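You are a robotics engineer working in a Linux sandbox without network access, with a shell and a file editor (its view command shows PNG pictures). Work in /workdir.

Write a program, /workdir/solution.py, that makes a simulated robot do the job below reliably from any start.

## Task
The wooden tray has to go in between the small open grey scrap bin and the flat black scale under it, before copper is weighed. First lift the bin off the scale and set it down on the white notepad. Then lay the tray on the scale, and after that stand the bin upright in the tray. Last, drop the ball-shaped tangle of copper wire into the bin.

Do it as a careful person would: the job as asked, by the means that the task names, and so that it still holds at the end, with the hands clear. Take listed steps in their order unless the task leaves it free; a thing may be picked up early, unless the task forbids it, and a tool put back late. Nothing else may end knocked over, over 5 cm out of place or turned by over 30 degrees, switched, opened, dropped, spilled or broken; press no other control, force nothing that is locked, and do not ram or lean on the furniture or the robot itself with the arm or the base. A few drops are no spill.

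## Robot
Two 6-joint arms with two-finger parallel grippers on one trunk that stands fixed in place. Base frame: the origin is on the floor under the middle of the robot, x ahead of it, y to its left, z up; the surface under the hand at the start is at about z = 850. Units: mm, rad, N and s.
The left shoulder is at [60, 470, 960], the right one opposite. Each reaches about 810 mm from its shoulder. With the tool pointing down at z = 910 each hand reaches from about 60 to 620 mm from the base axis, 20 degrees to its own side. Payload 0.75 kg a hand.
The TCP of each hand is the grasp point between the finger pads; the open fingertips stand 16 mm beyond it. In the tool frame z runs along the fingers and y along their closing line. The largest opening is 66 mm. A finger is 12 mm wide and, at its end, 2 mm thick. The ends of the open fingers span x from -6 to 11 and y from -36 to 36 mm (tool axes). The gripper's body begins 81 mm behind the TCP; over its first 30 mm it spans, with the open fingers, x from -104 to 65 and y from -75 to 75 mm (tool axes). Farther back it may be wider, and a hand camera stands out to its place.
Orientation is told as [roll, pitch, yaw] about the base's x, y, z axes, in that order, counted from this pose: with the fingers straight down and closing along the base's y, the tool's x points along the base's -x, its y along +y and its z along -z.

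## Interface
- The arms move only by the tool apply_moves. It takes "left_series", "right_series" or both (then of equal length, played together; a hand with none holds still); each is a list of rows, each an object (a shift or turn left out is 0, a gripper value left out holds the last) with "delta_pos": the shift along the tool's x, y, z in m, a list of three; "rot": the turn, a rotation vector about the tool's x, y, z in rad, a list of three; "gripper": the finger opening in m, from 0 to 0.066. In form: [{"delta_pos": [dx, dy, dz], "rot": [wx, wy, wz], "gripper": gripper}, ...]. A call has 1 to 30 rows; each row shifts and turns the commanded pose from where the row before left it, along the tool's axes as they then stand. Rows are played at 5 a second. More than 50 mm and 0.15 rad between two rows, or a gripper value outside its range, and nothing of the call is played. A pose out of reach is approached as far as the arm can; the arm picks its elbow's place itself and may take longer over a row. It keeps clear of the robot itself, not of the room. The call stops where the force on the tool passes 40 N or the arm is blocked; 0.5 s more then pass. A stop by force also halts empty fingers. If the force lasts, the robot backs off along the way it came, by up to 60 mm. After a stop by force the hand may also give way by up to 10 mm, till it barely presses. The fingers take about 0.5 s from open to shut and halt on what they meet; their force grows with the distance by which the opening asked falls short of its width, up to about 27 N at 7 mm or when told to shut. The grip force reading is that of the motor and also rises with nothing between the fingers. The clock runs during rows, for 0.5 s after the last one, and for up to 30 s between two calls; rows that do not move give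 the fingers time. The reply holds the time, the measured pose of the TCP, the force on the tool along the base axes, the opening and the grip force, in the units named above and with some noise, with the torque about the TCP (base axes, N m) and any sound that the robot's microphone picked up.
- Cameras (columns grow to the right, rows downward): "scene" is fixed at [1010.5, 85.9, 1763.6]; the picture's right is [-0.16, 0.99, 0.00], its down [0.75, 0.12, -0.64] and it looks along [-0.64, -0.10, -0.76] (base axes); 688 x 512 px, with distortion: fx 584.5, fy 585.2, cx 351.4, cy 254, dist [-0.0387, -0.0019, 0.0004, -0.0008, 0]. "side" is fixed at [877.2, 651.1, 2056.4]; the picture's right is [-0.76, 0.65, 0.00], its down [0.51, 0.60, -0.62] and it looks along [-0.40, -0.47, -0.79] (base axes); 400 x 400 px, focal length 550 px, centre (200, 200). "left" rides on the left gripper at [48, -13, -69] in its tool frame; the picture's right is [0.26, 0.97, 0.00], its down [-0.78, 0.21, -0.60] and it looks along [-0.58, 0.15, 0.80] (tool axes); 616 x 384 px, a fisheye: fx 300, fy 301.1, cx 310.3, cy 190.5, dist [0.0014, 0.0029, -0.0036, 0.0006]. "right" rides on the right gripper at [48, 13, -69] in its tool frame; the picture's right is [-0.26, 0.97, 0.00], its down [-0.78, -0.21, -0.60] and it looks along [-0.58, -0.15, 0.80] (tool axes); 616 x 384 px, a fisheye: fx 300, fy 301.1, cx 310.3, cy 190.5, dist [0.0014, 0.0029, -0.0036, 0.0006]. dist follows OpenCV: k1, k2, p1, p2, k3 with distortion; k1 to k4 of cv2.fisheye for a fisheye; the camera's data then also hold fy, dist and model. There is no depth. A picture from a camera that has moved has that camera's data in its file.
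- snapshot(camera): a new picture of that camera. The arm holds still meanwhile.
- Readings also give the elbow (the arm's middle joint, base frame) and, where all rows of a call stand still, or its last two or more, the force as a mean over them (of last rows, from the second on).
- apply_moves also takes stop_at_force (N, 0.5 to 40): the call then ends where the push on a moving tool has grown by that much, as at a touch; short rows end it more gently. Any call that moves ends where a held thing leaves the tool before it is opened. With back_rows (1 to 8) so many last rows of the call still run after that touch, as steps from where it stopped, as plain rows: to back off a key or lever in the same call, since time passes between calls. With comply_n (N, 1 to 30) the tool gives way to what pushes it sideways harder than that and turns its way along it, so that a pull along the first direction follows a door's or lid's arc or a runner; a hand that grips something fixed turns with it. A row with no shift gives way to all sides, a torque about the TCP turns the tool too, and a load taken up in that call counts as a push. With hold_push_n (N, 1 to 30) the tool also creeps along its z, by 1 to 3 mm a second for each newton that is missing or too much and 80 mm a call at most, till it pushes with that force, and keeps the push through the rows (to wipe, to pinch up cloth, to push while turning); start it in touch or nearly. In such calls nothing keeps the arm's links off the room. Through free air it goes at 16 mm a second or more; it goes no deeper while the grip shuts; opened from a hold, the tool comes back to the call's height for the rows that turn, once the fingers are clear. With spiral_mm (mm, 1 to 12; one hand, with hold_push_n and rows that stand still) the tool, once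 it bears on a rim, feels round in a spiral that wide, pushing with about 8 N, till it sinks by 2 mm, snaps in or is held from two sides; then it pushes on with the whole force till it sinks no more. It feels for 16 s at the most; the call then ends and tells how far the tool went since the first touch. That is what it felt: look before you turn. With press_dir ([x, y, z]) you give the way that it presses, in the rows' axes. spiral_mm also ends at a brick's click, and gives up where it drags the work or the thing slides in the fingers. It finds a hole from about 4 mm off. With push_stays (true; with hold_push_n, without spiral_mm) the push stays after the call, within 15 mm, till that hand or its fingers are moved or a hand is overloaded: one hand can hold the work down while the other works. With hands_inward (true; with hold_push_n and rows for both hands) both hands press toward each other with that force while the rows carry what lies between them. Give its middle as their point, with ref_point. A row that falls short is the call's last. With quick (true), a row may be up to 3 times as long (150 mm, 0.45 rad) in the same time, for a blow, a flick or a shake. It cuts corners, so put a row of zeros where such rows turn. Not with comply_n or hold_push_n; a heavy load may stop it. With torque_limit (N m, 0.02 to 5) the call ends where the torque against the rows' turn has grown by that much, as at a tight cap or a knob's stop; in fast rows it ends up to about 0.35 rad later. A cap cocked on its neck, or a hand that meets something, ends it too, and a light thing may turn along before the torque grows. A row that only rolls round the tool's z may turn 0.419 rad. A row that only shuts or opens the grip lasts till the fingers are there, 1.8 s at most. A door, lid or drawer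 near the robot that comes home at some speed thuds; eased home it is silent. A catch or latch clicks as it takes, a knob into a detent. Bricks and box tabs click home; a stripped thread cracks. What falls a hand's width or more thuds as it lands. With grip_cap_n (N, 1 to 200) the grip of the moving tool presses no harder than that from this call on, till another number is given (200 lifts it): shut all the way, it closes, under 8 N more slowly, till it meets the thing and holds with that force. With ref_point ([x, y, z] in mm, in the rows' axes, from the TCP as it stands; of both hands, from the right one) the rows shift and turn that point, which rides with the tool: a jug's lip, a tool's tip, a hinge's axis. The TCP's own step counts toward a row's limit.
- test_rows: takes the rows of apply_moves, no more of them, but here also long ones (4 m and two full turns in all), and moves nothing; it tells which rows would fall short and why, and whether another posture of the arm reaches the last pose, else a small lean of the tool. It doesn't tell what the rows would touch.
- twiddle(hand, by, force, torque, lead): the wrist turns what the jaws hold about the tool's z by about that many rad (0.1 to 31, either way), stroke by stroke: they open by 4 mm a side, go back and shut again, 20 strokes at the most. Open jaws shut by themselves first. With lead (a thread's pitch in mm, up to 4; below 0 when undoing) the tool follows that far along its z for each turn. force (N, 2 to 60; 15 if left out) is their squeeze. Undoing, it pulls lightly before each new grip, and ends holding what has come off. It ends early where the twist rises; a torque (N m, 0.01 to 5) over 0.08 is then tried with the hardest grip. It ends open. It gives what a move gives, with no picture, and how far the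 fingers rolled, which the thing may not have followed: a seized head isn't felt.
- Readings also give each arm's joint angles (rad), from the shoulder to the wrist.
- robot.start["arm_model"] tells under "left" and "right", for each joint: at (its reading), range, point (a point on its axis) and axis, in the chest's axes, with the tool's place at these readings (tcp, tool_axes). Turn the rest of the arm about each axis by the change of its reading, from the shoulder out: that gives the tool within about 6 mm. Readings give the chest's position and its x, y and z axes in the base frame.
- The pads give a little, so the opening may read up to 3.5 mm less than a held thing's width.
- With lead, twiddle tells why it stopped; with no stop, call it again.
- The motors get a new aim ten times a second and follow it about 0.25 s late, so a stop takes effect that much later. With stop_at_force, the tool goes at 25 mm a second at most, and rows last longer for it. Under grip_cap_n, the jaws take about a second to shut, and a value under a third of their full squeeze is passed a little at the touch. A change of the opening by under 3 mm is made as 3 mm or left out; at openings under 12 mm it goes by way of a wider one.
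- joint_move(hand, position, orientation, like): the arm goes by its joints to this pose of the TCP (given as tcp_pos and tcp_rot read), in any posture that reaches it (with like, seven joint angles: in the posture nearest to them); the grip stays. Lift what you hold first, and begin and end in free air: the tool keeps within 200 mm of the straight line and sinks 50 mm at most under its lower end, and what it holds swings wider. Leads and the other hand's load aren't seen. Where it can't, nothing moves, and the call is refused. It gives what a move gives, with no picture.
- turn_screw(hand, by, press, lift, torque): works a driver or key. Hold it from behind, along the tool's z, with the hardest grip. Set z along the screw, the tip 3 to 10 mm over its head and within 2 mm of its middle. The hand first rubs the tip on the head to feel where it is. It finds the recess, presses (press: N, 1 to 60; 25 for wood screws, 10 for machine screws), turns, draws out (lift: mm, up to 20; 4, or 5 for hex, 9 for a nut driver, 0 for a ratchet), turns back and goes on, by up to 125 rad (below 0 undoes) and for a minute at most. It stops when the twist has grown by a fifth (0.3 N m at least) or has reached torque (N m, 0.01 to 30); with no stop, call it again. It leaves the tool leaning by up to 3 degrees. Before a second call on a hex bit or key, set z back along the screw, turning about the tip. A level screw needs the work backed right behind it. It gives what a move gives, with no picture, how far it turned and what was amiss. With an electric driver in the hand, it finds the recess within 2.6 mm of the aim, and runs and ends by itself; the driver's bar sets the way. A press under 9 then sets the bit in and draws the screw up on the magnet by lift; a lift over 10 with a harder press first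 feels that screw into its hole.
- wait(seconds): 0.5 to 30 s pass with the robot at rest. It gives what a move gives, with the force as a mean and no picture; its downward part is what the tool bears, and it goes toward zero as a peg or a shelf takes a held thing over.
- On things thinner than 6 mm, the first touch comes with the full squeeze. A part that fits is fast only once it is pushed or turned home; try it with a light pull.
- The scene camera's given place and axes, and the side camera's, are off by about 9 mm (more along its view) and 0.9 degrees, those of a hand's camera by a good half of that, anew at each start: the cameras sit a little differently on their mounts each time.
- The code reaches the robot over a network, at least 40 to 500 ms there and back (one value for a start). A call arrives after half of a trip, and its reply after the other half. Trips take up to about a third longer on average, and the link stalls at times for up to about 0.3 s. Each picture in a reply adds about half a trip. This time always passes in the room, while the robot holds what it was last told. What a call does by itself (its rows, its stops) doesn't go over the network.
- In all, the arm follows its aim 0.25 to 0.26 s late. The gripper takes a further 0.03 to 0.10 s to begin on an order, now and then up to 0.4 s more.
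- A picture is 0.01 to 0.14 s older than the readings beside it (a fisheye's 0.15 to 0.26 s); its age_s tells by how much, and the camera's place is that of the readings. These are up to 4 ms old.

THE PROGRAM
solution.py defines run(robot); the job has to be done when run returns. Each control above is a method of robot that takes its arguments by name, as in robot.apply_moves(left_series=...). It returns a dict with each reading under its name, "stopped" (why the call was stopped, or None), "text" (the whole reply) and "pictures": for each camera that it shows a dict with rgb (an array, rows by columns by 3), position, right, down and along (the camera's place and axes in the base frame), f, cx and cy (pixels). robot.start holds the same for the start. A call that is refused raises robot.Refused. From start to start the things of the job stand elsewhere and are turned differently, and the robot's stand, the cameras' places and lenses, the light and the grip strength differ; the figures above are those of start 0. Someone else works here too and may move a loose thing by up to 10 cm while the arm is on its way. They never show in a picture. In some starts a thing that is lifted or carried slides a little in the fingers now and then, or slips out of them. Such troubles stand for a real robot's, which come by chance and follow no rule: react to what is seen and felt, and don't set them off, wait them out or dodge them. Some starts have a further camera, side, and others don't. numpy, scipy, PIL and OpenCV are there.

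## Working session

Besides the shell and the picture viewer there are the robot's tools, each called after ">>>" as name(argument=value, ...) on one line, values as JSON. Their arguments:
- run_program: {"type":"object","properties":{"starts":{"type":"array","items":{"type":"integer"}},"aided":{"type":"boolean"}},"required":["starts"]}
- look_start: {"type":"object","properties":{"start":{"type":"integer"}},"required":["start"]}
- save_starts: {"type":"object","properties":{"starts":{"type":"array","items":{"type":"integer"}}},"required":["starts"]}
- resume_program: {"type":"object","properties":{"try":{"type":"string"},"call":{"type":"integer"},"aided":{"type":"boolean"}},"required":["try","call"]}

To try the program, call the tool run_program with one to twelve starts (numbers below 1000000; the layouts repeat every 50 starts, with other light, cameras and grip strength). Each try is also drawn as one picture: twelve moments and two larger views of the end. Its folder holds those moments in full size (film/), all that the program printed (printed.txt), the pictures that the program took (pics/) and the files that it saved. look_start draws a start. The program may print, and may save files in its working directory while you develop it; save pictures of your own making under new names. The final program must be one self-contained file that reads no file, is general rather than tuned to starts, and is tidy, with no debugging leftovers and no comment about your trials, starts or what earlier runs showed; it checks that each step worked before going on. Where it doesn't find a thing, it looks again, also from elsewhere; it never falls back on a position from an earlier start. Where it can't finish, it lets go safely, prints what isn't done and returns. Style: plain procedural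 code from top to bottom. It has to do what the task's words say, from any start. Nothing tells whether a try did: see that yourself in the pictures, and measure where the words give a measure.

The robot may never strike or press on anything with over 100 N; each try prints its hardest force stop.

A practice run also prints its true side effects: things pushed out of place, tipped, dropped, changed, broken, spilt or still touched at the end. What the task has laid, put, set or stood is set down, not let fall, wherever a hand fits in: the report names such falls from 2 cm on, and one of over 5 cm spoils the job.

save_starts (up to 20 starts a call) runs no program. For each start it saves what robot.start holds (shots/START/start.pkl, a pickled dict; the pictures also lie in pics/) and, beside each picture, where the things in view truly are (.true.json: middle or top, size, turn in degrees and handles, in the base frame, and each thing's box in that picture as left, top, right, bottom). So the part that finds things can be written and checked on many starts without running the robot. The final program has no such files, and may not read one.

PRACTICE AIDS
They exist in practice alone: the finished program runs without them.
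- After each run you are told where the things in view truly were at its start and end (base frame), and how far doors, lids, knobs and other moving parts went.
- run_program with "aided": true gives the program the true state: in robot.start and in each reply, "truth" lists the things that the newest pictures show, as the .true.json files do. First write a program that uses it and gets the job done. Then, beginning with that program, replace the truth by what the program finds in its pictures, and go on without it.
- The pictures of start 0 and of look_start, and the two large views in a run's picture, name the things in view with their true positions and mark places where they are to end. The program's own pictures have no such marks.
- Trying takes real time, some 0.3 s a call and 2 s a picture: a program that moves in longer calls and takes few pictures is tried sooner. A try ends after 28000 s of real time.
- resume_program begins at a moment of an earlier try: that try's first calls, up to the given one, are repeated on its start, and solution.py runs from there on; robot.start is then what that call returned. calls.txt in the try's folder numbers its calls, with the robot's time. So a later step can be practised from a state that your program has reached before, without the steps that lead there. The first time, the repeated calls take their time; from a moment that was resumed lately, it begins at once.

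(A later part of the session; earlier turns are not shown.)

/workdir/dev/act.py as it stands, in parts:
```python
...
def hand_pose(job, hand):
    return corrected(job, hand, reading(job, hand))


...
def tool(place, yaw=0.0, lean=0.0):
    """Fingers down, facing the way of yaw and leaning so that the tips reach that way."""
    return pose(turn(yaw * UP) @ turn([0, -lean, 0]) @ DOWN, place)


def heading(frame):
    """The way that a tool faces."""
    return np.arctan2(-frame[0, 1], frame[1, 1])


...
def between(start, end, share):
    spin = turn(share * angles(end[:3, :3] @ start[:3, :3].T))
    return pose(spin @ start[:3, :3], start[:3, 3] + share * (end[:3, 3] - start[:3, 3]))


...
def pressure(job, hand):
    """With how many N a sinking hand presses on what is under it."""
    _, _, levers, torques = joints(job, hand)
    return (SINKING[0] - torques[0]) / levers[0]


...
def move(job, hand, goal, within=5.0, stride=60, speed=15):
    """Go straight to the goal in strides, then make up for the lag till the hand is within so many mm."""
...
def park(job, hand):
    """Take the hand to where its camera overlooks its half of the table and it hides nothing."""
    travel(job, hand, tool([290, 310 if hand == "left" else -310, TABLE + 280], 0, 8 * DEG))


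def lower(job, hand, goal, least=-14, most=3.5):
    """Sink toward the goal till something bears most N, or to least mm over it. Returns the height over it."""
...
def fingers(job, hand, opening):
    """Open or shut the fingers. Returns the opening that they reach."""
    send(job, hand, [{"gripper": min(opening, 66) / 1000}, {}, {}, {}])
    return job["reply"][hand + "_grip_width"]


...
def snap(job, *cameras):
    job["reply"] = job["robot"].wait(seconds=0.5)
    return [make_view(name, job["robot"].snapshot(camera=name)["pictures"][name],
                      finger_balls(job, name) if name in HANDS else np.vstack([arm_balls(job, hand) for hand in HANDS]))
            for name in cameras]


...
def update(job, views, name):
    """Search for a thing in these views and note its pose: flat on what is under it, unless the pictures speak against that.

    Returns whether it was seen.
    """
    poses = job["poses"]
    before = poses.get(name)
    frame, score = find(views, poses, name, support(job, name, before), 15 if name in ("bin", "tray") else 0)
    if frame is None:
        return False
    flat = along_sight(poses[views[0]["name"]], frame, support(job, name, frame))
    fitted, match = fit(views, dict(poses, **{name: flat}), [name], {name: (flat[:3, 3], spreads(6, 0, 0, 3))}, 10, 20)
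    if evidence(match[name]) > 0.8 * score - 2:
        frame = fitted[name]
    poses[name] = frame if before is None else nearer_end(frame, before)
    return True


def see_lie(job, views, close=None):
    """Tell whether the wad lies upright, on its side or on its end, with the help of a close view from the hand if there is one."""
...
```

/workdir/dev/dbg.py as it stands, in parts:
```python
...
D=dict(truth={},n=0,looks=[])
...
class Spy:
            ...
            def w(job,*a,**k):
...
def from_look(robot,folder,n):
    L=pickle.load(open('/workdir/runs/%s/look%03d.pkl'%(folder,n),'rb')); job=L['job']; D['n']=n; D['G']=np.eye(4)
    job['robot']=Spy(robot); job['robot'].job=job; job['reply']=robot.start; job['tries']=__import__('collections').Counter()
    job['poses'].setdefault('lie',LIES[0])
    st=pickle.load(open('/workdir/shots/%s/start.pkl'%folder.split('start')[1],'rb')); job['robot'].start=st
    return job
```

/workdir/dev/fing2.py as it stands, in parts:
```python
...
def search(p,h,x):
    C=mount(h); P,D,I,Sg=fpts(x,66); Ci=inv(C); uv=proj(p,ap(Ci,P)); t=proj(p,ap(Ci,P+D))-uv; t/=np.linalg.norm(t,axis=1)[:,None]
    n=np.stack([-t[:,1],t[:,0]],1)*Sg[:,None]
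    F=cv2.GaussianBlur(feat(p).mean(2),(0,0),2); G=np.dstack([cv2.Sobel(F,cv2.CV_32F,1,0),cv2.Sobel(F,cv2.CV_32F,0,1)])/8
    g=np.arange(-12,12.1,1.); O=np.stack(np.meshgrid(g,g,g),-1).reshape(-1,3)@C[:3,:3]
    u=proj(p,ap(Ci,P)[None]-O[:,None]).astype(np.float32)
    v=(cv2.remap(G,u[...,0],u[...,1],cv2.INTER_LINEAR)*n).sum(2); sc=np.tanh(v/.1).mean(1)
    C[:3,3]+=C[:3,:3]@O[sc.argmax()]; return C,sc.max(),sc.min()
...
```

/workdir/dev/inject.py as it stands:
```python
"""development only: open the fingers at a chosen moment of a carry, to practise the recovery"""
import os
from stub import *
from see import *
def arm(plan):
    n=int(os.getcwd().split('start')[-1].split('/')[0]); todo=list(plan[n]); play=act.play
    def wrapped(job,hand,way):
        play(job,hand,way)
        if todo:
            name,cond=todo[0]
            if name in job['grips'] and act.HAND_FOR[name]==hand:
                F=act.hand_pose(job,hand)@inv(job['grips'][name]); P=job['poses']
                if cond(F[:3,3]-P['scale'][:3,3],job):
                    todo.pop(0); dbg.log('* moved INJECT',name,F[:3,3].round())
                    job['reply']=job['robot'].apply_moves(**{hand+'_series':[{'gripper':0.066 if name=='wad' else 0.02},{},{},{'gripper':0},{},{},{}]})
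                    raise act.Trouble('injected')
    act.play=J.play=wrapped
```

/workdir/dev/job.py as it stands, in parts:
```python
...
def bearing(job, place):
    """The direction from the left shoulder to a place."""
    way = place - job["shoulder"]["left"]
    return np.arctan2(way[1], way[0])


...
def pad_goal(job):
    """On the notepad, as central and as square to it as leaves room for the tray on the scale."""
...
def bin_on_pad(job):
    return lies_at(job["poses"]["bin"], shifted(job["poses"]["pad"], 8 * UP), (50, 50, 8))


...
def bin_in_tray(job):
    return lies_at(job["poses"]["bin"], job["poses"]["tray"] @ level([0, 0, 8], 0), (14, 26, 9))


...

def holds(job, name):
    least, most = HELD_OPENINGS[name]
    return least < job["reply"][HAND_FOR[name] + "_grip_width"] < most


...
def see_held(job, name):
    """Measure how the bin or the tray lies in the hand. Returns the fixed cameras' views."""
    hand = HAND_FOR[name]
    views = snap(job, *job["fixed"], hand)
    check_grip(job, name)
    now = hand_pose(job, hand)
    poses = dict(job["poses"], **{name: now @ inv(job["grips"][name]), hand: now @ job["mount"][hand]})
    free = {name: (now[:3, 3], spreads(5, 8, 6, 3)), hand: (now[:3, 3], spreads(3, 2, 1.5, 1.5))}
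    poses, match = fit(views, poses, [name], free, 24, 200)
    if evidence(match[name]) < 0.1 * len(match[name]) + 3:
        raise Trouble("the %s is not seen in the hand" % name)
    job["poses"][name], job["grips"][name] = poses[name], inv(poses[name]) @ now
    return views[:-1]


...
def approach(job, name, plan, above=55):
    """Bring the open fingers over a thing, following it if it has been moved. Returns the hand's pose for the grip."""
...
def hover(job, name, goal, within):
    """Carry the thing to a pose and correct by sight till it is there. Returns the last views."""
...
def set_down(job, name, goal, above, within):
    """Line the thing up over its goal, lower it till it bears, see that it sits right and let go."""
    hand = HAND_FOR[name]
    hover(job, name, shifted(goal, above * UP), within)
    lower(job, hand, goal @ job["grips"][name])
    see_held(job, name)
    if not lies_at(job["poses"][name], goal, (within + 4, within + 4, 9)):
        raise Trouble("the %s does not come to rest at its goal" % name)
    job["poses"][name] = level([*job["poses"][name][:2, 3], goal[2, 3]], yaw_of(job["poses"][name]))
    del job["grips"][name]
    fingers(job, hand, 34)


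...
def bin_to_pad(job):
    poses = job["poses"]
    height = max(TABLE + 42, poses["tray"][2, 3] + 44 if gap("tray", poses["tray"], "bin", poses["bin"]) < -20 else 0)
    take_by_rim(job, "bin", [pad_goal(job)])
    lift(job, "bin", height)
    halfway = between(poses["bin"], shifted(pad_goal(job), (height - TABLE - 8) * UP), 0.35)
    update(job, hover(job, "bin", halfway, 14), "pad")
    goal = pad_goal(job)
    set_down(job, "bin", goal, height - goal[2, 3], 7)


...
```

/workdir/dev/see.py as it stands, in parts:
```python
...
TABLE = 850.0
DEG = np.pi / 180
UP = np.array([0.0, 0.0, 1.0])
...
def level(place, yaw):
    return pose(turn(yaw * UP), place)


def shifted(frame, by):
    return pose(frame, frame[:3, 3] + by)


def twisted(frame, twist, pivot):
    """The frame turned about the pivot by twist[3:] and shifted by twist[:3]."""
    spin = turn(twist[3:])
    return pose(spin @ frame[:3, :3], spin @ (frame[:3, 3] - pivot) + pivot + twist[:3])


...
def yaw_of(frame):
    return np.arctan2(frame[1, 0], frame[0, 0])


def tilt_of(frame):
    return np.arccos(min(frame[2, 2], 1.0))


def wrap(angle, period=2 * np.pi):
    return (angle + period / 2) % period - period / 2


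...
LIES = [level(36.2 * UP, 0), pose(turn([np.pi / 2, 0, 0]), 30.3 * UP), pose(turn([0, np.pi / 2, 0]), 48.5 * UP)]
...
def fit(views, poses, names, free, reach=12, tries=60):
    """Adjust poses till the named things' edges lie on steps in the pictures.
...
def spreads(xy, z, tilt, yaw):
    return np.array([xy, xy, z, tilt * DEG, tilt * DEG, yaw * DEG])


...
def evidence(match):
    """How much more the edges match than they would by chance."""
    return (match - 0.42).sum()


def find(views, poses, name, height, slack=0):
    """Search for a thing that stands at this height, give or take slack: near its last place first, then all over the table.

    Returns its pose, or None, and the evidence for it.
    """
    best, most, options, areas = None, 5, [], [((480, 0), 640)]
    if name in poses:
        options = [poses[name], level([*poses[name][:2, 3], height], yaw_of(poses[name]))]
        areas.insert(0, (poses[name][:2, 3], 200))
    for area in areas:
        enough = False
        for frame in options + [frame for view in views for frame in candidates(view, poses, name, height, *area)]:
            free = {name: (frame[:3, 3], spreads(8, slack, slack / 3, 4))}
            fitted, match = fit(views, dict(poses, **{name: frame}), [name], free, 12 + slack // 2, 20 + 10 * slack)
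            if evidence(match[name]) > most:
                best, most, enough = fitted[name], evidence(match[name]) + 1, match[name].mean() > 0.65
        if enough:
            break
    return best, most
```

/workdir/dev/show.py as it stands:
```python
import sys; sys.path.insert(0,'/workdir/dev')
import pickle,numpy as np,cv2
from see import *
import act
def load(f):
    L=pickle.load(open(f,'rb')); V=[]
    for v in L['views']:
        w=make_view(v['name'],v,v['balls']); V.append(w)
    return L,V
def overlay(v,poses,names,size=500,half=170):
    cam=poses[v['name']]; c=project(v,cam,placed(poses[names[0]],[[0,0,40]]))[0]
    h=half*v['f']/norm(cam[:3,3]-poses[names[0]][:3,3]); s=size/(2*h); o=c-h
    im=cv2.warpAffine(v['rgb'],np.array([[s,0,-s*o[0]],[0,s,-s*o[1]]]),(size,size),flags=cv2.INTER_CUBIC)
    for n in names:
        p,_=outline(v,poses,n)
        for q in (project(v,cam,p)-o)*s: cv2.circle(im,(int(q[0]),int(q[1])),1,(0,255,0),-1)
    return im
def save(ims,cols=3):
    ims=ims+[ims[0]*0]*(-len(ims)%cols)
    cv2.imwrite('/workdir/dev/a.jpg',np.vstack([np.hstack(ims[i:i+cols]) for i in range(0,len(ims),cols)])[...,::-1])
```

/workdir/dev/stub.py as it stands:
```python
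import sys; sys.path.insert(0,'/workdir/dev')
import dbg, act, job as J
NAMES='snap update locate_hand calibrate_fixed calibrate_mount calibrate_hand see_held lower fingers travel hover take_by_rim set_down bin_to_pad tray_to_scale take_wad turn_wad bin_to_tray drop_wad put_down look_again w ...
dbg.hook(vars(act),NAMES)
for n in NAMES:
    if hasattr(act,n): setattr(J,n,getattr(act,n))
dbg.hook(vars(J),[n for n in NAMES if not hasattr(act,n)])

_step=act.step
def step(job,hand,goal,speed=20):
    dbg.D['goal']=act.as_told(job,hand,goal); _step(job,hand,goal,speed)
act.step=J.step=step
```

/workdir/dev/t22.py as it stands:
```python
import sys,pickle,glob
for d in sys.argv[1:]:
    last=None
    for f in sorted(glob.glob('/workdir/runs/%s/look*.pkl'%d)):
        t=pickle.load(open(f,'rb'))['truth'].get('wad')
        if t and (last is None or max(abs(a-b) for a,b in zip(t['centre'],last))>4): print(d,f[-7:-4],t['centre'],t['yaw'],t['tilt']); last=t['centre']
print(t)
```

```bash
cd /workdir; python3 dev/sumlog.py runs/032_*; for s in 27 36; do echo == $s; grep -B7 -A2 -m1 'left the tool' runs/032_start$s/dbg.txt | cut -c1-150; done; python3 dev/t22.py 032_start27 032_start36 | cut -c1-80
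```

```text
032_start26 btp turn tts take btt drop | F 32 26 | err upd 1.5 wad 220 hand 11.0 82 see 1.3 tray 165
032_start27 btp tts !#115 tts take btt drop | F 34 25 | err upd 1.1 bin 286 hand 6.0 196 see 2.2 bin 262
032_start28 btp tts take btt drop | F 25 249 | err upd 1.4 bin 186 hand 1.9 20 see 2.6 bin 217
032_start29 btp turn tts take btt drop | F 31 26 | err upd 1.2 bin 70 hand 6.6 20 see 1.9 bin 39
032_start30 btp turn tts take btt drop | F 28 96 | err upd 1.2 bin 198 hand 10.6 20 see 3.1 bin 283
032_start33 btp tts take btt drop | F 27 25 | err upd 8.2 bin 246 hand 13.8 92 see 7.4 bin 56
032_start34 btp turn tts take btt drop | F 28 102 | err upd 1.1 bin 288 hand 12.3 84 see 2.0 bin 254
032_start35 btp tts take btt drop | F 31 165 | err upd 2.0 bin 189 hand 12.0 83 see 4.2 bin 230
032_start36 btp tts !#95 tts take btt pd !#240 btt drop | F 27 195 | err upd 1.5 bin 253 hand 5.9 20 see 2.4 bin 289
032_start38 btp turn tts take btt drop | F 28 244 | err upd 1.5 bin 294 hand 13.4 81 see 2.4 bin 224
032_start39 btp pd !#38 btp turn tts take btt drop | F 30 241 | err upd 1.4 wad 150 hand 8.4 19 see 3.1 bin 316
032_start68 btp tts take btt drop | F 31 25 | err upd 1.0 bin 236 hand 7.9 19 see 2.3 bin 204
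== 27
< see_held [ 1.1 94.6 28.3]  | tray [407.9 310.2 903.1] y68.4 t1.2 (e [ 0.4 -0.8  0.1] -0 T1)
> hover tray [407.6 143.  890. ] 12
  #111 t154.2 l n5 [336.  304.4 917.7] [   2.1  -24.5 -111.9] cmd [ -1.5 -33.2  -9.8] miss [-1.7  2.  -1.8] p-2.5 g9.6/33 F[-14   6  -3]
  #112 t155.9 l n5 [337.6 268.5 920.6] [   2.7  -24.6 -111.8] cmd [  1.4 -36.    2.4] miss [0.2 0.1 0.5] p-2.8 g9.6/34 F[-10   4  -2]
  #113 t157.5 l n5 [338.1 235.1 920.8] [   2.6  -24.8 -111.6] cmd [ -0.3 -34.1   0.4] miss [1.1 0.6 0. ] p-3.2 g9.6/33 F[-12   7  -4]
  #114 t159.2 l n5 [337.8 200.4 922.9] [   3.   -25.2 -112.1] cmd [ -1.5 -34.5   0.5] miss [ 1.2 -0.2  1.6] p-0.8 g12.8/0 F[-10   7  -1]
  #115 t160.2 l n5 [338.7 199.  924. ] [   3.3  -25.3 -112.3] cmd [ -1.1 -33.9  -0.4] miss [ 2.6 32.2  2. ] p-5.0 g0.0/26 F[ 5 -2  2]
! hover Trouble('the left arm stopped in row 1 (left hand): the held thing left the tool; the commanded pose is now the measured one')
! tray_to_scale Trouble('the left arm stopped in row 1 (left hand): the held thing left the tool; the commanded pose is now the measured one')
> fingers left 34
== 36
  #92 t156.9 l n3 [398.5 137.8 876.5] [  1.  -29.7  -1.4] cmd [ 2.3 -3.5 -1.1] miss [ 1.7 -1.4  4.2] p6.7 g44.3/1 F[-10  11   9]
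  #93 t158.0 l n1 [397.  138.9 876.5] [  1.5 -29.   -1.6] cmd [-0.   0.  10.9] miss [ -1.5   1.1 -10.9] p-3.7 g44.0/0 F[-6  7 -2]
< lower -0.07854591517980225
> fingers left 0
  #94 t159.9 l n4 [397.1 138.8 876.6] [  1.4 -29.   -1.5] cmd [0. 0. 0.] miss [ 0.1 -0.1  0.1] p-3.7 g9.6/29 F[-1 -1  0]
< fingers 9.6
  #95 t162.3 l n5 [399.9 135.3 921.6] [  0.6 -29.6  -1. ] cmd [ 2.3 -3.2 56.3] miss [ 2.9 -3.6  5.1] p-4.9 g0.0/23 F[ 0  1 -2]
! tray_to_scale Trouble('the left arm stopped in row 5 (left hand): the held thing left the tool; the commanded pose is now the measured one')
> fingers left 34
  #96 t164.2 l n4 [399.9 135.3 921.6] [  0.6 -29.6  -1. ] cmd [0. 0. 0.] miss [0. 0. 0.] p-3.8 g34.1/0 F[0 0 0]
032_start27 007 [673.0, 184.0, 886.0] -113.0 0
032_start27 223 [503.0, 357.0, 907.0] -115.0 35
032_start27 244 [502.0, 358.0, 902.0] -115.0 35
032_start27 314 [491.0, 35.0, 910.0] -93.0 90
032_start36 007 [601.0, 135.0, 886.0] 72.0 0
032_start36 214 [482.0, 202.0, 909.0] 45.0 4
032_start36 249 [480.0, 202.0, 904.0] 45.0 4
032_start36 341 [473.0, 21.0, 916.0] 23.0 0
{'name': 'tangled copper wad', 'centre': [473.0, 21.0, 916.0], 'size': [61.0, 97
```

```bash
cd /workdir; python3 - <<'E'
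import re,glob
for d in sorted(glob.glob('runs/02[1-4]_*')+glob.glob('runs/032_*')):
    held=False; seq=[]; ctx=''
    for l in open(d+'/dbg.txt'):
        if l.startswith('> take_wad'): ctx='t'
        if l.startswith('> fingers left 0') and ctx=='t': held=True
        elif l.startswith('> fingers left') and held: held=False; ctx=''
        m=re.search(r'#(\d+) \S+ l .* g([\d.]+)/(\d+)',l)
        if m and held: seq.append((float(m[2]),int(m[3])))
    if seq: print(d[5:].replace('start',''),'%.0f-%.0f/%d'%(max(s[0] for s in seq),min(s[0] for s in seq),min(s[1] for s in seq)),end='; ')
E
echo; grep -E '< (update|see_held|calibrate_fixed)|< hand' runs/032_start33/dbg.txt | cut -c1-250 | head -34
```

```text
021_16 62-62/27; 021_32 62-60/26; 021_37 62-62/31; 021_9 60-60/32; 022_1 60-59/32; 022_14 60-60/33; 022_2 60-60/32; 022_3 60-60/31; 022_4 60-59/31; 022_5 60-59/31; 022_6 62-62/26; 022_7 61-61/28; 023_1 60-60/31; 023_14 59-59/32; 023_17 60-60/32; 023_20 60-60/28; 023_25 60-59/30; 023_31 60-60/32; 023_4 60-59/32; 023_7 60-60/28; 024_10 60-60/24; 024_11 60-59/31; 024_12 60-59/24; 024_18 60-60/32; 024_22 59-59/26; 024_8 60-60/27; 032_26 60-60/28; 032_27 60-59/32; 032_28 60-60/28; 032_29 60-60/23; 032_30 60-60/32; 032_33 60-60/30; 032_34 63-62/30; 032_35 62-62/20; 032_36 60-60/27; 032_38 60-60/32; 032_39 60-59/27; 032_68 60-60/28; 
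< calibrate_fixed   | bin [464.8  -8.  930.8] y0.1 t0.0 (e [ 0.2 -0.4 -0.1] 0 T0) | tray [394.2 258.  865. ] y90.7 t0.0 (e [-0.1 -0.4  0.1] -0 T0) | pad [ 416.8 -311.8  854. ] y104.5 t0.0 (e [-0.1  0.8  0.1] 0 T0) | wad [623.4 133.4 886. ] y158.5 t0.
< hand left True [-2.3 -5.1  7.8] [-0.5 -2.4 -2.7] by [-2.3 -5.1  7.8]
< hand right True [ 3.3  3.7 -0.8] [0.7 0.7 2.5] by [ 3.3  3.7 -0.8]
< update True  | bin [464.8  -8.  930.8] y0.2 t0.0 (e [ 0.2 -0.4 -0.1] 0 T0)
< update True  | tray [394.2 258.  865. ] y90.7 t0.0 (e [-0.1 -0.4  0.1] -0 T0)
< update True  | wad [623.4 133.3 886. ] y158.6 t0.0 (e [ 0.  -0.3  0.1] -0 T0)
< update True  | bin [464.8  -8.  930.8] y0.2 t0.0 (e [ 0.2 -0.5 -0.1] 0 T0)
< hand right True [ 5.6 -0.9 -3.1] [-0.7  0.6  1.7] by [ 3.2 -3.8 -0.6]
< see_held [ -0.3 -73.4 113.7]  | bin [464.1 -10.4 953.5] y0.1 t3.1 (e [-0.5 -0.9 -0.4] -0 T3)
< see_held [ -2.1 -72.2 111.3]  | bin [ 449.5 -114.9  959.5] y31.6 t0.7 (e [ 2.8 -0.3  3.5] -0 T1)
< update True  | pad [ 416.8 -311.7  854. ] y104.4 t0.0 (e [-0.1  0.9  0.1] 0 T0)
< see_held [ -4.8 -75.2 122.2]  | bin [ 412.3 -307.2  946.4] y90.9 t2.1 (e [-2.6  2.4 -4.5] -0 T2)
< see_held [ -4.2 -75.9 123.2]  | bin [ 417.  -312.3  955. ] y89.8 t0.5 (e [-3.9  2.3 -5.9] -0 T1)
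< see_held [ -5.3 -75.5 123.2]  | bin [ 414.8 -310.7  914.9] y90.3 t1.5 (e [-3.1  1.9 -6.1] 0 T0)
< update True  | bin [ 418.3 -310.2  920.8] y90.6 t0.0 (e [-0.6  2.4  0.9] 1 T0)
< update True  | tray [394.1 258.2 865. ] y90.7 t0.0 (e [-0.1 -0.2  0.1] -0 T0)
< update True  | wad [623.6 133.3 886. ] y158.6 t0.0 (e [ 0.2 -0.3  0.1] -0 T0)
< update True  | scale [439.2  -6.2 859. ] y0.0 t0.0 (e [-5.4  1.4  0.1] -0 T0)
< update True  | tray [394.2 258.2 865. ] y90.7 t0.0 (e [-0.1 -0.2  0.1] -0 T0)
< hand left True [-0.2  9.2  5.5] [-0.1 -3.1 -1. ] by [-0.5 13.8 -0.8]
< see_held [-1.3 97.9 34.7]  | tray [398.3 257.9 904.4] y90.4 t0.6 (e [-2.   0.5 -1.6] 0 T1)
< see_held [-1.2 98.2 34.6]  | tray [398.9 257.3 905.4] y90.4 t0.6 (e [-1.4  0.9 -1.5] 0 T1)
< see_held [ -2.6 100.1  36.3]  | tray [399.7  33.2 903.6] y90.1 t0.2 (e [-1.8  0.8 -2.3] 0 T0)
< see_held [ -2.2 100.8  36.8]  | tray [477.3 -25.9 903. ] y89.9 t0.3 (e [-1.3  0.6 -3. ] -0 T0)
< see_held [ -2.5 100.6  36.5]  | tray [474.3 -22.9 880.6] y89.8 t0.3 (e [-1.3  0.6 -2.4] -0 T0)
< update True  | bin [ 418.3 -310.4  920.8] y90.6 t0.0 (e [-0.6  2.2  0.9] 0 T0)
< update True  | tray [476.3 -23.6 883. ] y89.8 t0.0 (e [ 0.7 -0.1  0.1] -0 T0)
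< update True  | wad [623.5 133.2 886. ] y158.9 t0.0 (e [ 0.1 -0.5  0.1] -0 T0)
< update True  | wad [623.6 133.2 886. ] y158.6 t0.0 (e [ 0.2 -0.4  0.1] -0 T0)
< hand left True [-6.5 -4.8  7.7] [ 0.1 -1.1 -2.8] by [-0.8 -6.6 -3.8]
< update True  | bin [ 418.5 -311.7  920.8] y90.3 t0.0 (e [-0.4  0.9  0.9] 0 T0)
< update True  | tray [476.3 -23.6 883. ] y89.8 t0.0 (e [ 0.7 -0.   0.1] -0 T0)
< update True  | bin [ 418.5 -311.8  920.8] y90.2 t0.0 (e [-0.4  0.8  0.9] 0 T0)
< hand right True [7.3 3.8 3.4] [ 1.9 -0.5  2.1] by [1.  3.2 2.6]
```

```bash
cd /workdir; cat > dev/t25.py <<'E'
import sys,pickle,glob,numpy as np
for d in sys.argv[1:]:
    last={}; held=set(); o=''
    for f in sorted(glob.glob(d+'/look*.pkl')):
        L=pickle.load(open(f,'rb')); g=set(L['job']['grips'])
        if 'scene' not in [v['name'] for v in L['views']]: continue
        for n,t in L['truth'].items():
            c=np.array(t['centre'])
            if n in last and n not in g and n not in held and np.abs(c-last[n])[:2].max()>11 and not(n=='wad' and c[2]>900): o+=' %s#%s %s'%(n,f[-7:-4],(c-last[n]).astype(int))
            last[n]=c
        held=g
    if o or len(L['job']['fixed'])==1: print(d[5:],'mono'*(len(L['job']['fixed'])==1),o)
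E
python3 dev/t25.py runs/02[1-4]_* runs/032_*; grep -B6 -A1 -m1 '^! ' runs/023_start31/dbg.txt | cut -c1-160; ls shots/*/pics/*side.png | wc -l
```

```text
021_start16   bin#300 [-12   4   0]
021_start9   tray#212 [-44  31   0]
022_start7   tray#180 [43 71  0] wad#226 [39  1  0]
024_start10 mono  tray#081 [ 12 -71   0]
024_start11 mono 
024_start12 mono  tray#080 [-17  91   0]
024_start18 mono 
024_start22 mono  tray#077 [-11  54   0]
024_start8 mono 
032_start26   tray#148 [31 79  0]
032_start28   tray#087 [-32 -54   0]
032_start36   tray#116 [15 69  0]
> fingers right 0
  #32 t45.1 r n4 [457.4 -80.3 988.7] [  0.6 -32.9   0.4] cmd [0. 0. 0.] miss [-0.2  0.9  1.5] p2.8 g2.7/33 F[-10 -14   0]
< fingers 2.7
  #33 t46.6 r n4 [ 457.6  -81.7 1011.5] [  0.3 -32.9   0.4] cmd [-1.3 -2.4 50.1] miss [ 0.5 -0.3 -0. ] p-11.2 g5.3/1 F[ 0  0 -9]
> see_held bin
  snap 37 scene side right
! see_held Trouble('the bin is not in the fingers')
! bin_to_pad Trouble('the bin is not in the fingers')
40
```

```bash
cd /workdir; grep -E '< (update|see_held)|snap' runs/032_start33/dbg.txt | cut -c1-120 | tail -22; cd dev; cat > t26.py <<'E'
from show import *
ims=[]
for f in sys.argv[2:]:
    s,n=f.split(':'); L,V=load('/workdir/runs/%s/look%03d.pkl'%(s,int(n))); job=L['job']; name=sys.argv[1]
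    V=[v for v in V if v['name'] in('scene','side')]
    if name not in job['grips']: act.update(job,V,name)
    print(job['poses'][name][:3,3].round(1),{v['name']:(lambda m:(len(m),m.mean().round(2)))(fit([v],job['poses'],[name],{name:(job['poses'][name][:3,3],spreads(.01,0,0,0))},6,1)[1][name]) for v in V})
    ims+=[overlay(v,job['poses'],[name],420) for v in V]
save(ims,len(ims) if len(ims)<5 else 4)
E
ls ../runs/032_start33/look2[4-7]*
```

```text
  snap 183 scene side
< update True  | bin [ 418.5 -311.7  920.8] y90.3 t0.0 (e [-0.4  0.9  0.9] 0 T0)
< update True  | tray [476.3 -23.6 883. ] y89.8 t0.0 (e [ 0.7 -0.   0.1] -0 T0)
  snap 191 scene side right
< update True  | bin [ 418.5 -311.8  920.8] y90.2 t0.0 (e [-0.4  0.8  0.9] 0 T0)
  snap 204 scene side right
< see_held [ -0.3  71.1 114.6]  | bin [ 415.5 -311.3  971.9] y90.3 t3.2 (e [-1.4  2.3 -2.1] 0 T3)
  snap 211 scene side right
< see_held [  0.3  72.4 112.7]  | bin [ 441.2 -196.9  976.3] y90.3 t2.2 (e [-0.5  1.6 -0.7] 0 T2)
< update True  | tray [476.3 -23.8 883. ] y89.9 t0.0 (e [ 0.7 -0.2  0.1] -0 T0)
  snap 220 scene side right
< see_held [  2.4  75.  109. ]  | bin [479.1 -26.  979.7] y90.5 t0.7 (e [ 1.5 -0.5  2.7] 0 T0)
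  snap 227 scene side right
< see_held [  2.6  75.4 108.9]  | bin [476.6 -23.1 977.2] y89.4 t0.2 (e [ 2.  -0.6  1.3] 0 T1)
  snap 238 scene side right
< see_held [  2.1  75.5 107.8]  | bin [476.3 -23.6 943.5] y89.9 t0.7 (e [ 2.7 -0.1  4.6] 1 T1)
  snap 249 scene side
< update True  | bin [478.  -24.  944.9] y90.1 t0.9 (e [ 4.4 -0.5  6.9] 1 T0)
< update True  | tray [476.2 -23.4 883. ] y89.8 t0.0 (e [0.6 0.1 0.1] -0 T0)
  snap 271 scene side
< update True  | bin [472.8 -22.8 938.8] y89.6 t0.0 (e [-0.7  0.7  0.9] 1 T0)
< update True  | tray [476.1 -23.3 883. ] y89.8 t0.0 (e [0.5 0.3 0.1] -0 T0)
../runs/032_start33/look249.pkl
../runs/032_start33/look271.pkl
```

```bash
cd /workdir/dev; sed -i "s/job=L\['job'\]; name/job=L['job']; job['poses'].setdefault('lie',LIES[0]); name/" t26.py; python3 t26.py bin 032_start33:249 032_start33:271
```

```text
[477.4 -24.8 882.1] {'scene': (144, np.float64(0.8)), 'side': (146, np.float64(0.87))}
[472.8 -22.8 876. ] {'scene': (144, np.float64(0.66)), 'side': (146, np.float64(0.82))}
```

View /workdir/dev/a.jpg

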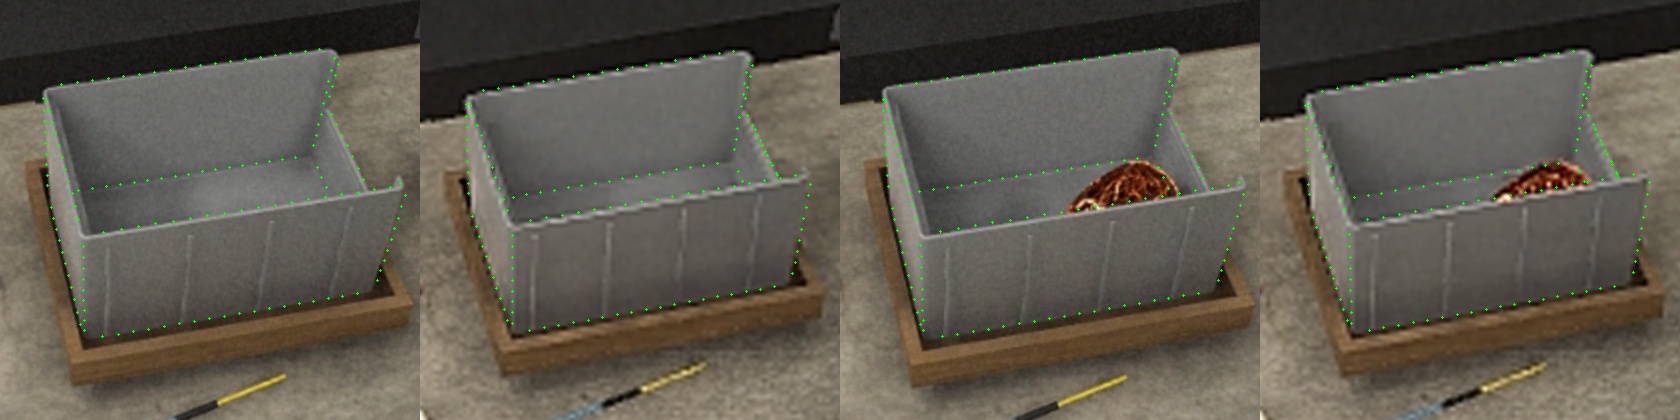

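```bash
cd /workdir/dev; python3 - <<'E'
s=open('act.py').read()
s=s.replace('''    if evidence(match[name]) > 0.8 * score - 2:
''','''    if evidence(match[name]) > 0.8 * score - 2 or tilt_of(frame) < 3 * DEG and abs((frame - flat)[2, 3]) < 12:
''')
open('act.py','w').write(s)
s=open('job.py').read()
s=s.replace("(within + 4, within + 4, 9)","(within + 4, within + 4, 12)")
open('job.py','w').write(s)
E
cat > t27.py <<'E'
from show import *
import glob,job as J
for d in sys.argv[1:]:
    for f in sorted(glob.glob(d+'/look*.pkl')):
        L=pickle.load(open(f,'rb')); job=L['job']; P=job['poses']
        if 'scale' in P and not job['grips'] and len(L['views'])==len(job['fixed']) and J.bin_on_pad(job):
            L,V=load(f); job=L['job']; P=job['poses']; P.setdefault('lie',LIES[0]); act.update(job,V,'bin'); old=P['pad']; o=d[-7:]
            for views in (V,V[:1]):
                for sh in (0,1):
                    Q=dict(P,pad=shifted(old,np.array([45,-50,0])*sh))
                    m=fit(views,Q,['pad'],{'pad':(Q['pad'][:3,3],spreads(3,0,0,1))},6,1)[1]['pad']
                    fr,ev=find(views,Q,'pad',850)
                    o+=' | %d %.0f>%.0f %s'%(len(m),evidence(m),ev,'-' if fr is None else '%.0f'%norm((fr-old)[:3,3]))
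            print(o); break
E
python3 t27.py ../runs/032_* ../runs/023_*
```

```text
start26 | 38 17>19 3 | 80 -12>5 - | 19 9>10 3 | 47 -12>5 -
start27 | 43 19>20 1 | 70 -10>9 24 | 17 8>9 1 | 35 -6>5 -
start28 | 37 16>17 1 | 57 -10>8 424 | 18 7>8 1 | 28 -4>5 -
start29 | 32 14>17 5 | 67 -15>5 - | 17 8>10 5 | 33 -9>5 -
start30 | 45 23>24 2 | 59 -14>8 397 | 18 9>10 2 | 37 -10>5 -
start33 | 24 10>14 5 | 71 -7>7 178 | 11 4>8 4 | 34 -7>5 -
start34 | 34 8>10 4 | 51 -9>5 - | 17 7>8 0 | 32 -5>5 -
start35 | 30 16>17 2 | 78 -16>5 - | 15 8>9 1 | 44 -11>5 -
start36 | 29 13>14 2 | 73 -10>5 - | 15 6>9 2 | 38 -9>5 -
start38 | 33 13>16 2 | 60 -11>5 - | 17 7>8 0 | 42 -10>5 -
start39 | 26 9>12 4 | 65 -12>5 - | 14 3>7 5 | 35 -6>5 -
start68 | 43 20>21 1 | 54 -10>19 273 | 27 13>14 0 | 45 -9>5 -
_start1 | 29 15>16 2 | 70 -17>5 - | 14 7>8 1 | 29 -5>5 -
start14 | 33 16>17 0 | 64 -8>22 263 | 15 8>9 0 | 20 -3>5 -
start17 | 35 12>5 - | 70 -11>5 - | 20 9>10 5 | 33 -7>5 -
start20 | 37 19>20 0 | 71 -15>5 - | 22 12>13 0 | 47 -10>5 -
start25 | 30 16>17 1 | 74 -11>5 - | 14 7>9 3 | 33 -4>6 449
start31 | 46 23>24 1 | 55 -5>5 - | 20 10>11 1 | 24 1>5 -
_start4 | 38 19>20 3 | 69 -15>9 460 | 19 10>11 3 | 35 -8>5 -
_start7 | 40 15>20 4 | 62 -9>5 - | 20 6>10 4 | 31 -4>5 -
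```

```bash
cd /workdir/dev; cat > t27.py <<'E'
from show import *
import glob,job as J
for d in sys.argv[1:]:
    for f in sorted(glob.glob(d+'/look*.pkl')):
        L=pickle.load(open(f,'rb')); job=L['job']; P=job['poses']
        if 'bin' in job['grips'] and norm((P['bin']-P['pad'])[:2,3])<45:
            L,V=load(f); job=L['job']; P=job['poses']; P.setdefault('lie',LIES[0]); old=P['pad']; o=d[-2:]
            for views in (V[:-1],V[:1]):
                o+=' |'
                for sh in ([0,0,0],[45,-50,0],[-20,-40,0]):
                    Q=dict(P,pad=shifted(old,np.array(sh)))
                    m=fit(views,Q,['pad'],{'pad':(Q['pad'][:3,3],spreads(3,0,0,1))},6,1)[1]['pad']
                    o+=' %.0f'%(evidence(m))
            print(o,end=' ;  '); break
E
python3 t27.py ../runs/032_* ../runs/023_*
```

```text
26 | 28 -13 3 | 12 -12 -1 ;  27 | 29 -8 7 | 12 -6 2 ;  28 | 24 -7 -0 | 11 -3 1 ;  29 | 28 -14 6 | 12 -9 -0 ;  30 | 30 -16 -6 | 11 -13 -4 ;  33 | 22 -10 -6 | 9 -9 -4 ;  34 | 26 -14 3 | 15 -9 3 ;  35 | 25 -17 -5 | 13 -13 -6 ;  36 | 21 -6 -2 | 11 -7 -2 ;  38 | 30 -14 -7 | 14 -12 -7 ;  39 | 30 -14 -2 | 16 -5 -4 ;  68 | 27 -11 1 | 15 -11 -3 ;  t1 | 21 -18 -1 | 9 -6 -0 ;  14 | 25 -9 -6 | 13 -4 1 ;  17 | 27 -8 8 | 15 -3 6 ;  20 | 27 -21 -10 | 14 -13 -10 ;  25 | 28 -7 4 | 13 -4 3 ;  31 | 38 -4 5 | 20 -1 1 ;  t4 | 37 -14 1 | 18 -8 2 ;  t7 | 26 -5 -3 | 10 -4 -0 ;  
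```

```bash
cd /workdir/dev; python3 - <<'E'
s=open('see.py').read()
s=s.replace('''def find(views''','''def clear_match(match):
    return evidence(match) > 0.1 * len(match) + 3


def find(views''')
open('see.py','w').write(s)
s=open('job.py').read()
s=s.replace("if evidence(match[name]) < 0.1 * len(match[name]) + 3:","if not clear_match(match[name]):")
s=s.replace('''    halfway = between(poses["bin"], shifted(pad_goal(job), (height - TABLE - 8) * UP), 0.35)
    update(job, hover(job, "bin", halfway, 14), "pad")
    goal = pad_goal(job)
    set_down(job, "bin", goal, height - goal[2, 3], 7)
''','''    above = height - TABLE - 8
    on_the_way = between(poses["bin"], shifted(pad_goal(job), above * UP), 0.35)
    for _ in range(2):
        update(job, hover(job, "bin", on_the_way, 14), "pad")
        goal = pad_goal(job)
        if still_there(job, hover(job, "bin", shifted(goal, above * UP), 14), "pad"):
            break
    set_down(job, "bin", goal, above, 7)
''')
s=s.replace('''def holds(job, name):''','''def still_there(job, views, name):
    frame = job["poses"][name]
    return clear_match(fit(views, job["poses"], [name], {name: (frame[:3, 3], spreads(3, 0, 0, 1))}, 6, 1)[1][name])


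def holds(job, name):''')
open('job.py','w').write(s)
E
cd ..; grep -n -A3 '> bin_to_tray' runs/032_start68/dbg.txt | head -3;  grep -E '^  snap' runs/032_start68/dbg.txt | tr '\n' ' '; python3 dev/t22.py 032_start68 | cut -c1-80
```

```text
239:> bin_to_tray
240-> take_by_rim bin .
241-> fingers right 44
  snap 6 scene side   snap 9 left   snap 12 right   snap 15 scene side   snap 23 scene side right   snap 35 scene side right   snap 41 scene side right   snap 48 scene side right   snap 57 scene side right   snap 68 scene side right   snap 79 scene side   snap 82 scene side   snap 91 scene side left   snap 106 scene side left   snap 110 scene side left   snap 121 scene side left   snap 129 scene side left   snap 138 scene side left   snap 149 scene side   snap 159 scene side left   snap 181 scene side   snap 188 scene side right   snap 201 scene side right   snap 208 scene side right   snap 216 scene side right   snap 228 scene side right   snap 239 scene side   snap 262 scene side 032_start68 006 [670.0, 170.0, 886.0] 90.0 0
032_start68 181 [500.0, 333.0, 909.0] 89.0 5
032_start68 216 [499.0, 332.0, 904.0] 89.0 6
032_start68 262 [500.0, 2.0, 910.0] 167.0 90
{'name': 'tangled copper wad', 'centre': [500.0, 2.0, 910.0], 'size': [61.0, 97.
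```

```bash
cd /workdir; cat > solution.py <<'E'
import sys; sys.path.insert(0,'/workdir/dev')
from stub import *
from job import *
def tr(job):
    v=snap(job,'scene'); t=dbg.D['truth']['wad']; print(t['centre'],t['yaw'],t['tilt'],hand_pose(job,'left')[:3,3].round(),round(pressure(job,'left'))); return v
def run(robot):
    job=dbg.from_look(robot,'032_start68',181); P=job['poses']
    now=hand_pose(job,'left'); g=tool([430,330,935],bearing(job,np.array([430,330,935])),15*DEG); move(job,'left',g); tr(job)
    ax=np.array([np.cos(heading(g)),np.sin(heading(g)),0]); g=twisted(g,np.append([0,0,-18],58*DEG*ax),g[:3,3]); move(job,'left',g); tr(job)
    fingers(job,'left',66); del job['grips']['wad']; move(job,'left',shifted(g,-60*g[:3,2]+20*UP)); park(job,'left'); tr(job)
    P['wad']=level([430,330,850],heading(g)); views=snap(job,'scene','side'); see_lie(job,views); update(job,views,'wad'); print(P['lie'][2,3],P['wad'][:3,3])
E
```

```text
(no output)
```

>>> resume_program(try="032_start68", call=181, aided=true)

```text
start 68: the program crashed; ended at 238 s after 0 calls; force stops 0; side effects: copper wad is still touched; picture: runs/033_start68/film.png
truly, at the start (base frame, mm): parts bin middle [510.0, 40.0, 931.0], turned 90.0 degrees; notepad middle [452.0, -251.0, 854.0], turned 163.0 degrees; wooden tray middle [421.0, 397.0, 865.0], turned -74.0 degrees; kitchen scale pan top [508.0, 40.0, 868.0], turned -90.0 degrees; wooden tray top [421.0, 397.0, 858.0], turned -74.0 degrees; tangled copper wad middle [670.0, 170.0, 886.0], turned 90.0 degrees; parts bin top [510.0, 40.0, 873.0], turned 90.0 degrees; kitchen scale middle [490.0, 40.0, 859.0], turned -90.0 degrees
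truly, at the end (base frame, mm): parts bin middle [453.0, -250.0, 920.0], turned 110.0 degrees; notepad middle [452.0, -251.0, 854.0], turned 163.0 degrees; wooden tray middle [519.0, 16.0, 883.0], turned -90.0 degrees; kitchen scale pan top [508.0, 40.0, 868.0], turned -90.0 degrees; wooden tray top [519.0, 16.0, 876.0], turned -90.0 degrees; tangled copper wad middle [500.0, 333.0, 909.0], turned 89.0 degrees; parts bin top [453.0, -250.0, 862.0], turned 110.0 degrees; copper wire hank middle [672.0, 340.0, 858.0], turned 42.0 degrees; green scrap carton middle [724.0, 404.0, 915.0], turned 51.0 degrees; copper wire hank middle [723.0, 384.0, 858.0], turned 51.0 degrees; copper wire hank middle [751.0, 447.0, 858.0], turned 60.0 degrees; kitchen scale middle [490.0, 40.0, 859.0], turned -90.0 degrees; small red pliers middle [830.0, 347.0, 855.0], turned -124.0 degrees; small red pliers handle middle [847.0, 344.0, 855.0], turned to 0.0 degrees (shut 0.0, open 32.0); kitchen scale tare button middle [404.0, -15.0, 869.0], slid to -0.0 (shut 0.0, open 2.0); spliced lead middle [650.0, -20.0, 853.0], turned 102.0 degrees
truly, parts that move: small red pliers handle turns from 0 (shut) to 32 (open) degrees: 0 at the start, 0 to 0 on the way, 0 at the end; kitchen scale tare button slides from 0 (shut) to 2 (open) mm: -0 at the start, -0 to -0 on the way, -0 at the end
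Traceback (most recent call last):
  File "solution.py", line 7, in run
    job=dbg.from_look(robot,'032_start68',181); P=job['poses']
  File "/workdir/dev/dbg.py", line 75, in from_look
    st=pickle.load(open('/workdir/shots/%s/start.pkl'%folder.split('start')[1],'rb')); job['robot'].start=st
                   ~~~~^^^^^^^^^^^^^^^^^^^^^^^^^^^^^^^^^^^^^^^^^^^^^^^^^^^^^^^^^^^^^
FileNotFoundError: [Errno 2] No such file or directory: '/workdir/shots/68/start.pkl'
```

```bash
cd /workdir; sed -i "s/%folder.split('start')\[1\]/%(int(folder.split('start')[1])%50)/" dev/dbg.py; cat >> solution.py <<'E'
    for sign,z0,rise,tilt in ((-1,44,25,0),(1,30,35,25),(-1,16,45,40)):
        if P['lie'] is not LIES[1]: break
        c=P['wad'][:3,3]; b=bearing(job,c); w=level(c,b+wrap(yaw_of(P['wad'])-b,np.pi)); d=sign*w[:3,1]
        g=tool(c-48*d+z0*UP,yaw_of(w),10*DEG); g=twisted(g,np.append([0,0,0],sign*tilt*DEG*w[:3,0]),g[:3,3])@level([0,0,-16],0)
        fingers(job,'left',66); approach(job,'wad',lambda:tool(c+45*UP,b,15*DEG),60); fingers(job,'left',0)
        move(job,'left',shifted(g,55*UP),4); lower(job,'left',g,0); move(job,'left',shifted(g,10*d),2,20,5); print('sweep',sign,z0,tilt); tr(job)
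        for k in (1,2,3): move(job,'left',shifted(g,(10+20*k)*d+rise*k/3*UP),8,30,5); tr(job)
        move(job,'left',shifted(hand_pose(job,'left'),60*UP)); park(job,'left'); views=snap(job,'scene','side'); see_lie(job,views); update(job,views,'wad'); print(P['lie'][2,3],P['wad'][:3,3])
E
```

```text
(no output)
```

>>> resume_program(try="032_start68", call=181, aided=true)

```text
start 68: the program ran to its end; ended at 409 s after 135 calls; force stops 0; side effects: none; picture: runs/034_start68/film.png
truly, at the start (base frame, mm): parts bin middle [510.0, 40.0, 931.0], turned 90.0 degrees; notepad middle [452.0, -251.0, 854.0], turned 163.0 degrees; wooden tray middle [421.0, 397.0, 865.0], turned -74.0 degrees; kitchen scale pan top [508.0, 40.0, 868.0], turned -90.0 degrees; wooden tray top [421.0, 397.0, 858.0], turned -74.0 degrees; tangled copper wad middle [670.0, 170.0, 886.0], turned 90.0 degrees; parts bin top [510.0, 40.0, 873.0], turned 90.0 degrees; kitchen scale middle [490.0, 40.0, 859.0], turned -90.0 degrees
truly, at the end (base frame, mm): parts bin middle [453.0, -250.0, 920.0], turned 110.0 degrees; notepad middle [452.0, -251.0, 854.0], turned 163.0 degrees; wooden tray middle [519.0, 16.0, 883.0], turned -90.0 degrees; kitchen scale pan top [508.0, 40.0, 868.0], turned -90.0 degrees; wooden tray top [519.0, 16.0, 876.0], turned -90.0 degrees; tangled copper wad middle [474.0, 297.0, 880.0], turned 18.0 degrees; parts bin top [453.0, -250.0, 862.0], turned 110.0 degrees; kitchen scale tare button middle [404.0, -15.0, 869.0], slid to -0.0 (shut 0.0, open 2.0); kitchen scale middle [490.0, 40.0, 859.0], turned -90.0 degrees
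truly, parts that move: small red pliers handle turns from 0 (shut) to 32 (open) degrees: 0 at the start, 0 to 0 on the way, 0 at the end; kitchen scale tare button slides from 0 (shut) to 2 (open) mm: -0 at the start, -0 to -0 on the way, -0 at the end
[444.0, 317.0, 923.0] 84.0 24 [430. 330. 938.] -3
[449.0, 330.0, 910.0] 101.0 62 [432. 330. 918.] -2
[466.0, 328.0, 880.0] 7.0 90 [ 288.  313. 1127.] -17
30.3 [457.3 340.2 850. ]
sweep -1 44 0
[467.0, 323.0, 880.0] 10.0 90 [448. 378. 909.] -6
[471.0, 311.0, 880.0] 13.0 90 [453. 360. 917.] -2
[473.0, 302.0, 880.0] 18.0 90 [454. 338. 926.] 0
[473.0, 302.0, 880.0] 18.0 90 [458. 319. 934.] -1
30.3 [464.8 314.8 850. ]
sweep 1 30 25
[473.0, 304.0, 880.0] 17.0 90 [474. 271. 894.] -11
[468.0, 323.0, 880.0] 14.0 90 [469. 292. 907.] -11
[465.0, 337.0, 882.0] 53.0 80 [464. 308. 918.] -12
[462.0, 351.0, 884.0] 73.0 66 [459. 328. 930.] -12
30.3 [455.4 351.  850. ]
sweep -1 16 40
[464.0, 338.0, 880.0] 9.0 90 [447. 398. 878.] -1
[467.0, 324.0, 880.0] 17.0 90 [448. 380. 892.] -11
[472.0, 305.0, 880.0] 17.0 90 [451. 360. 907.] -11
[476.0, 290.0, 883.0] -32.0 103 [453. 339. 924.] -10
30.3 [465.7 309.7 850. ]
```

```bash
cd /workdir; cat > solution.py <<'E'
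import sys; sys.path.insert(0,'/workdir/dev')
from inject import *
def run(robot):
    arm({63:[('wad',lambda d,j:d[0]<150 and d[2]>50)],
         68:[('wad',lambda d,j:d[2]>140)],
         61:[('wad',lambda d,j:d[2]>45),('wad',lambda d,j:d[2]>140)],
         52:[('wad',lambda d,j:d[0]<30 and d[2]<40),('wad',lambda d,j:d[2]>80 and J.bin_in_tray(j))]})
    J.run(dbg.Spy(robot))
E
```

```text
(no output)
```

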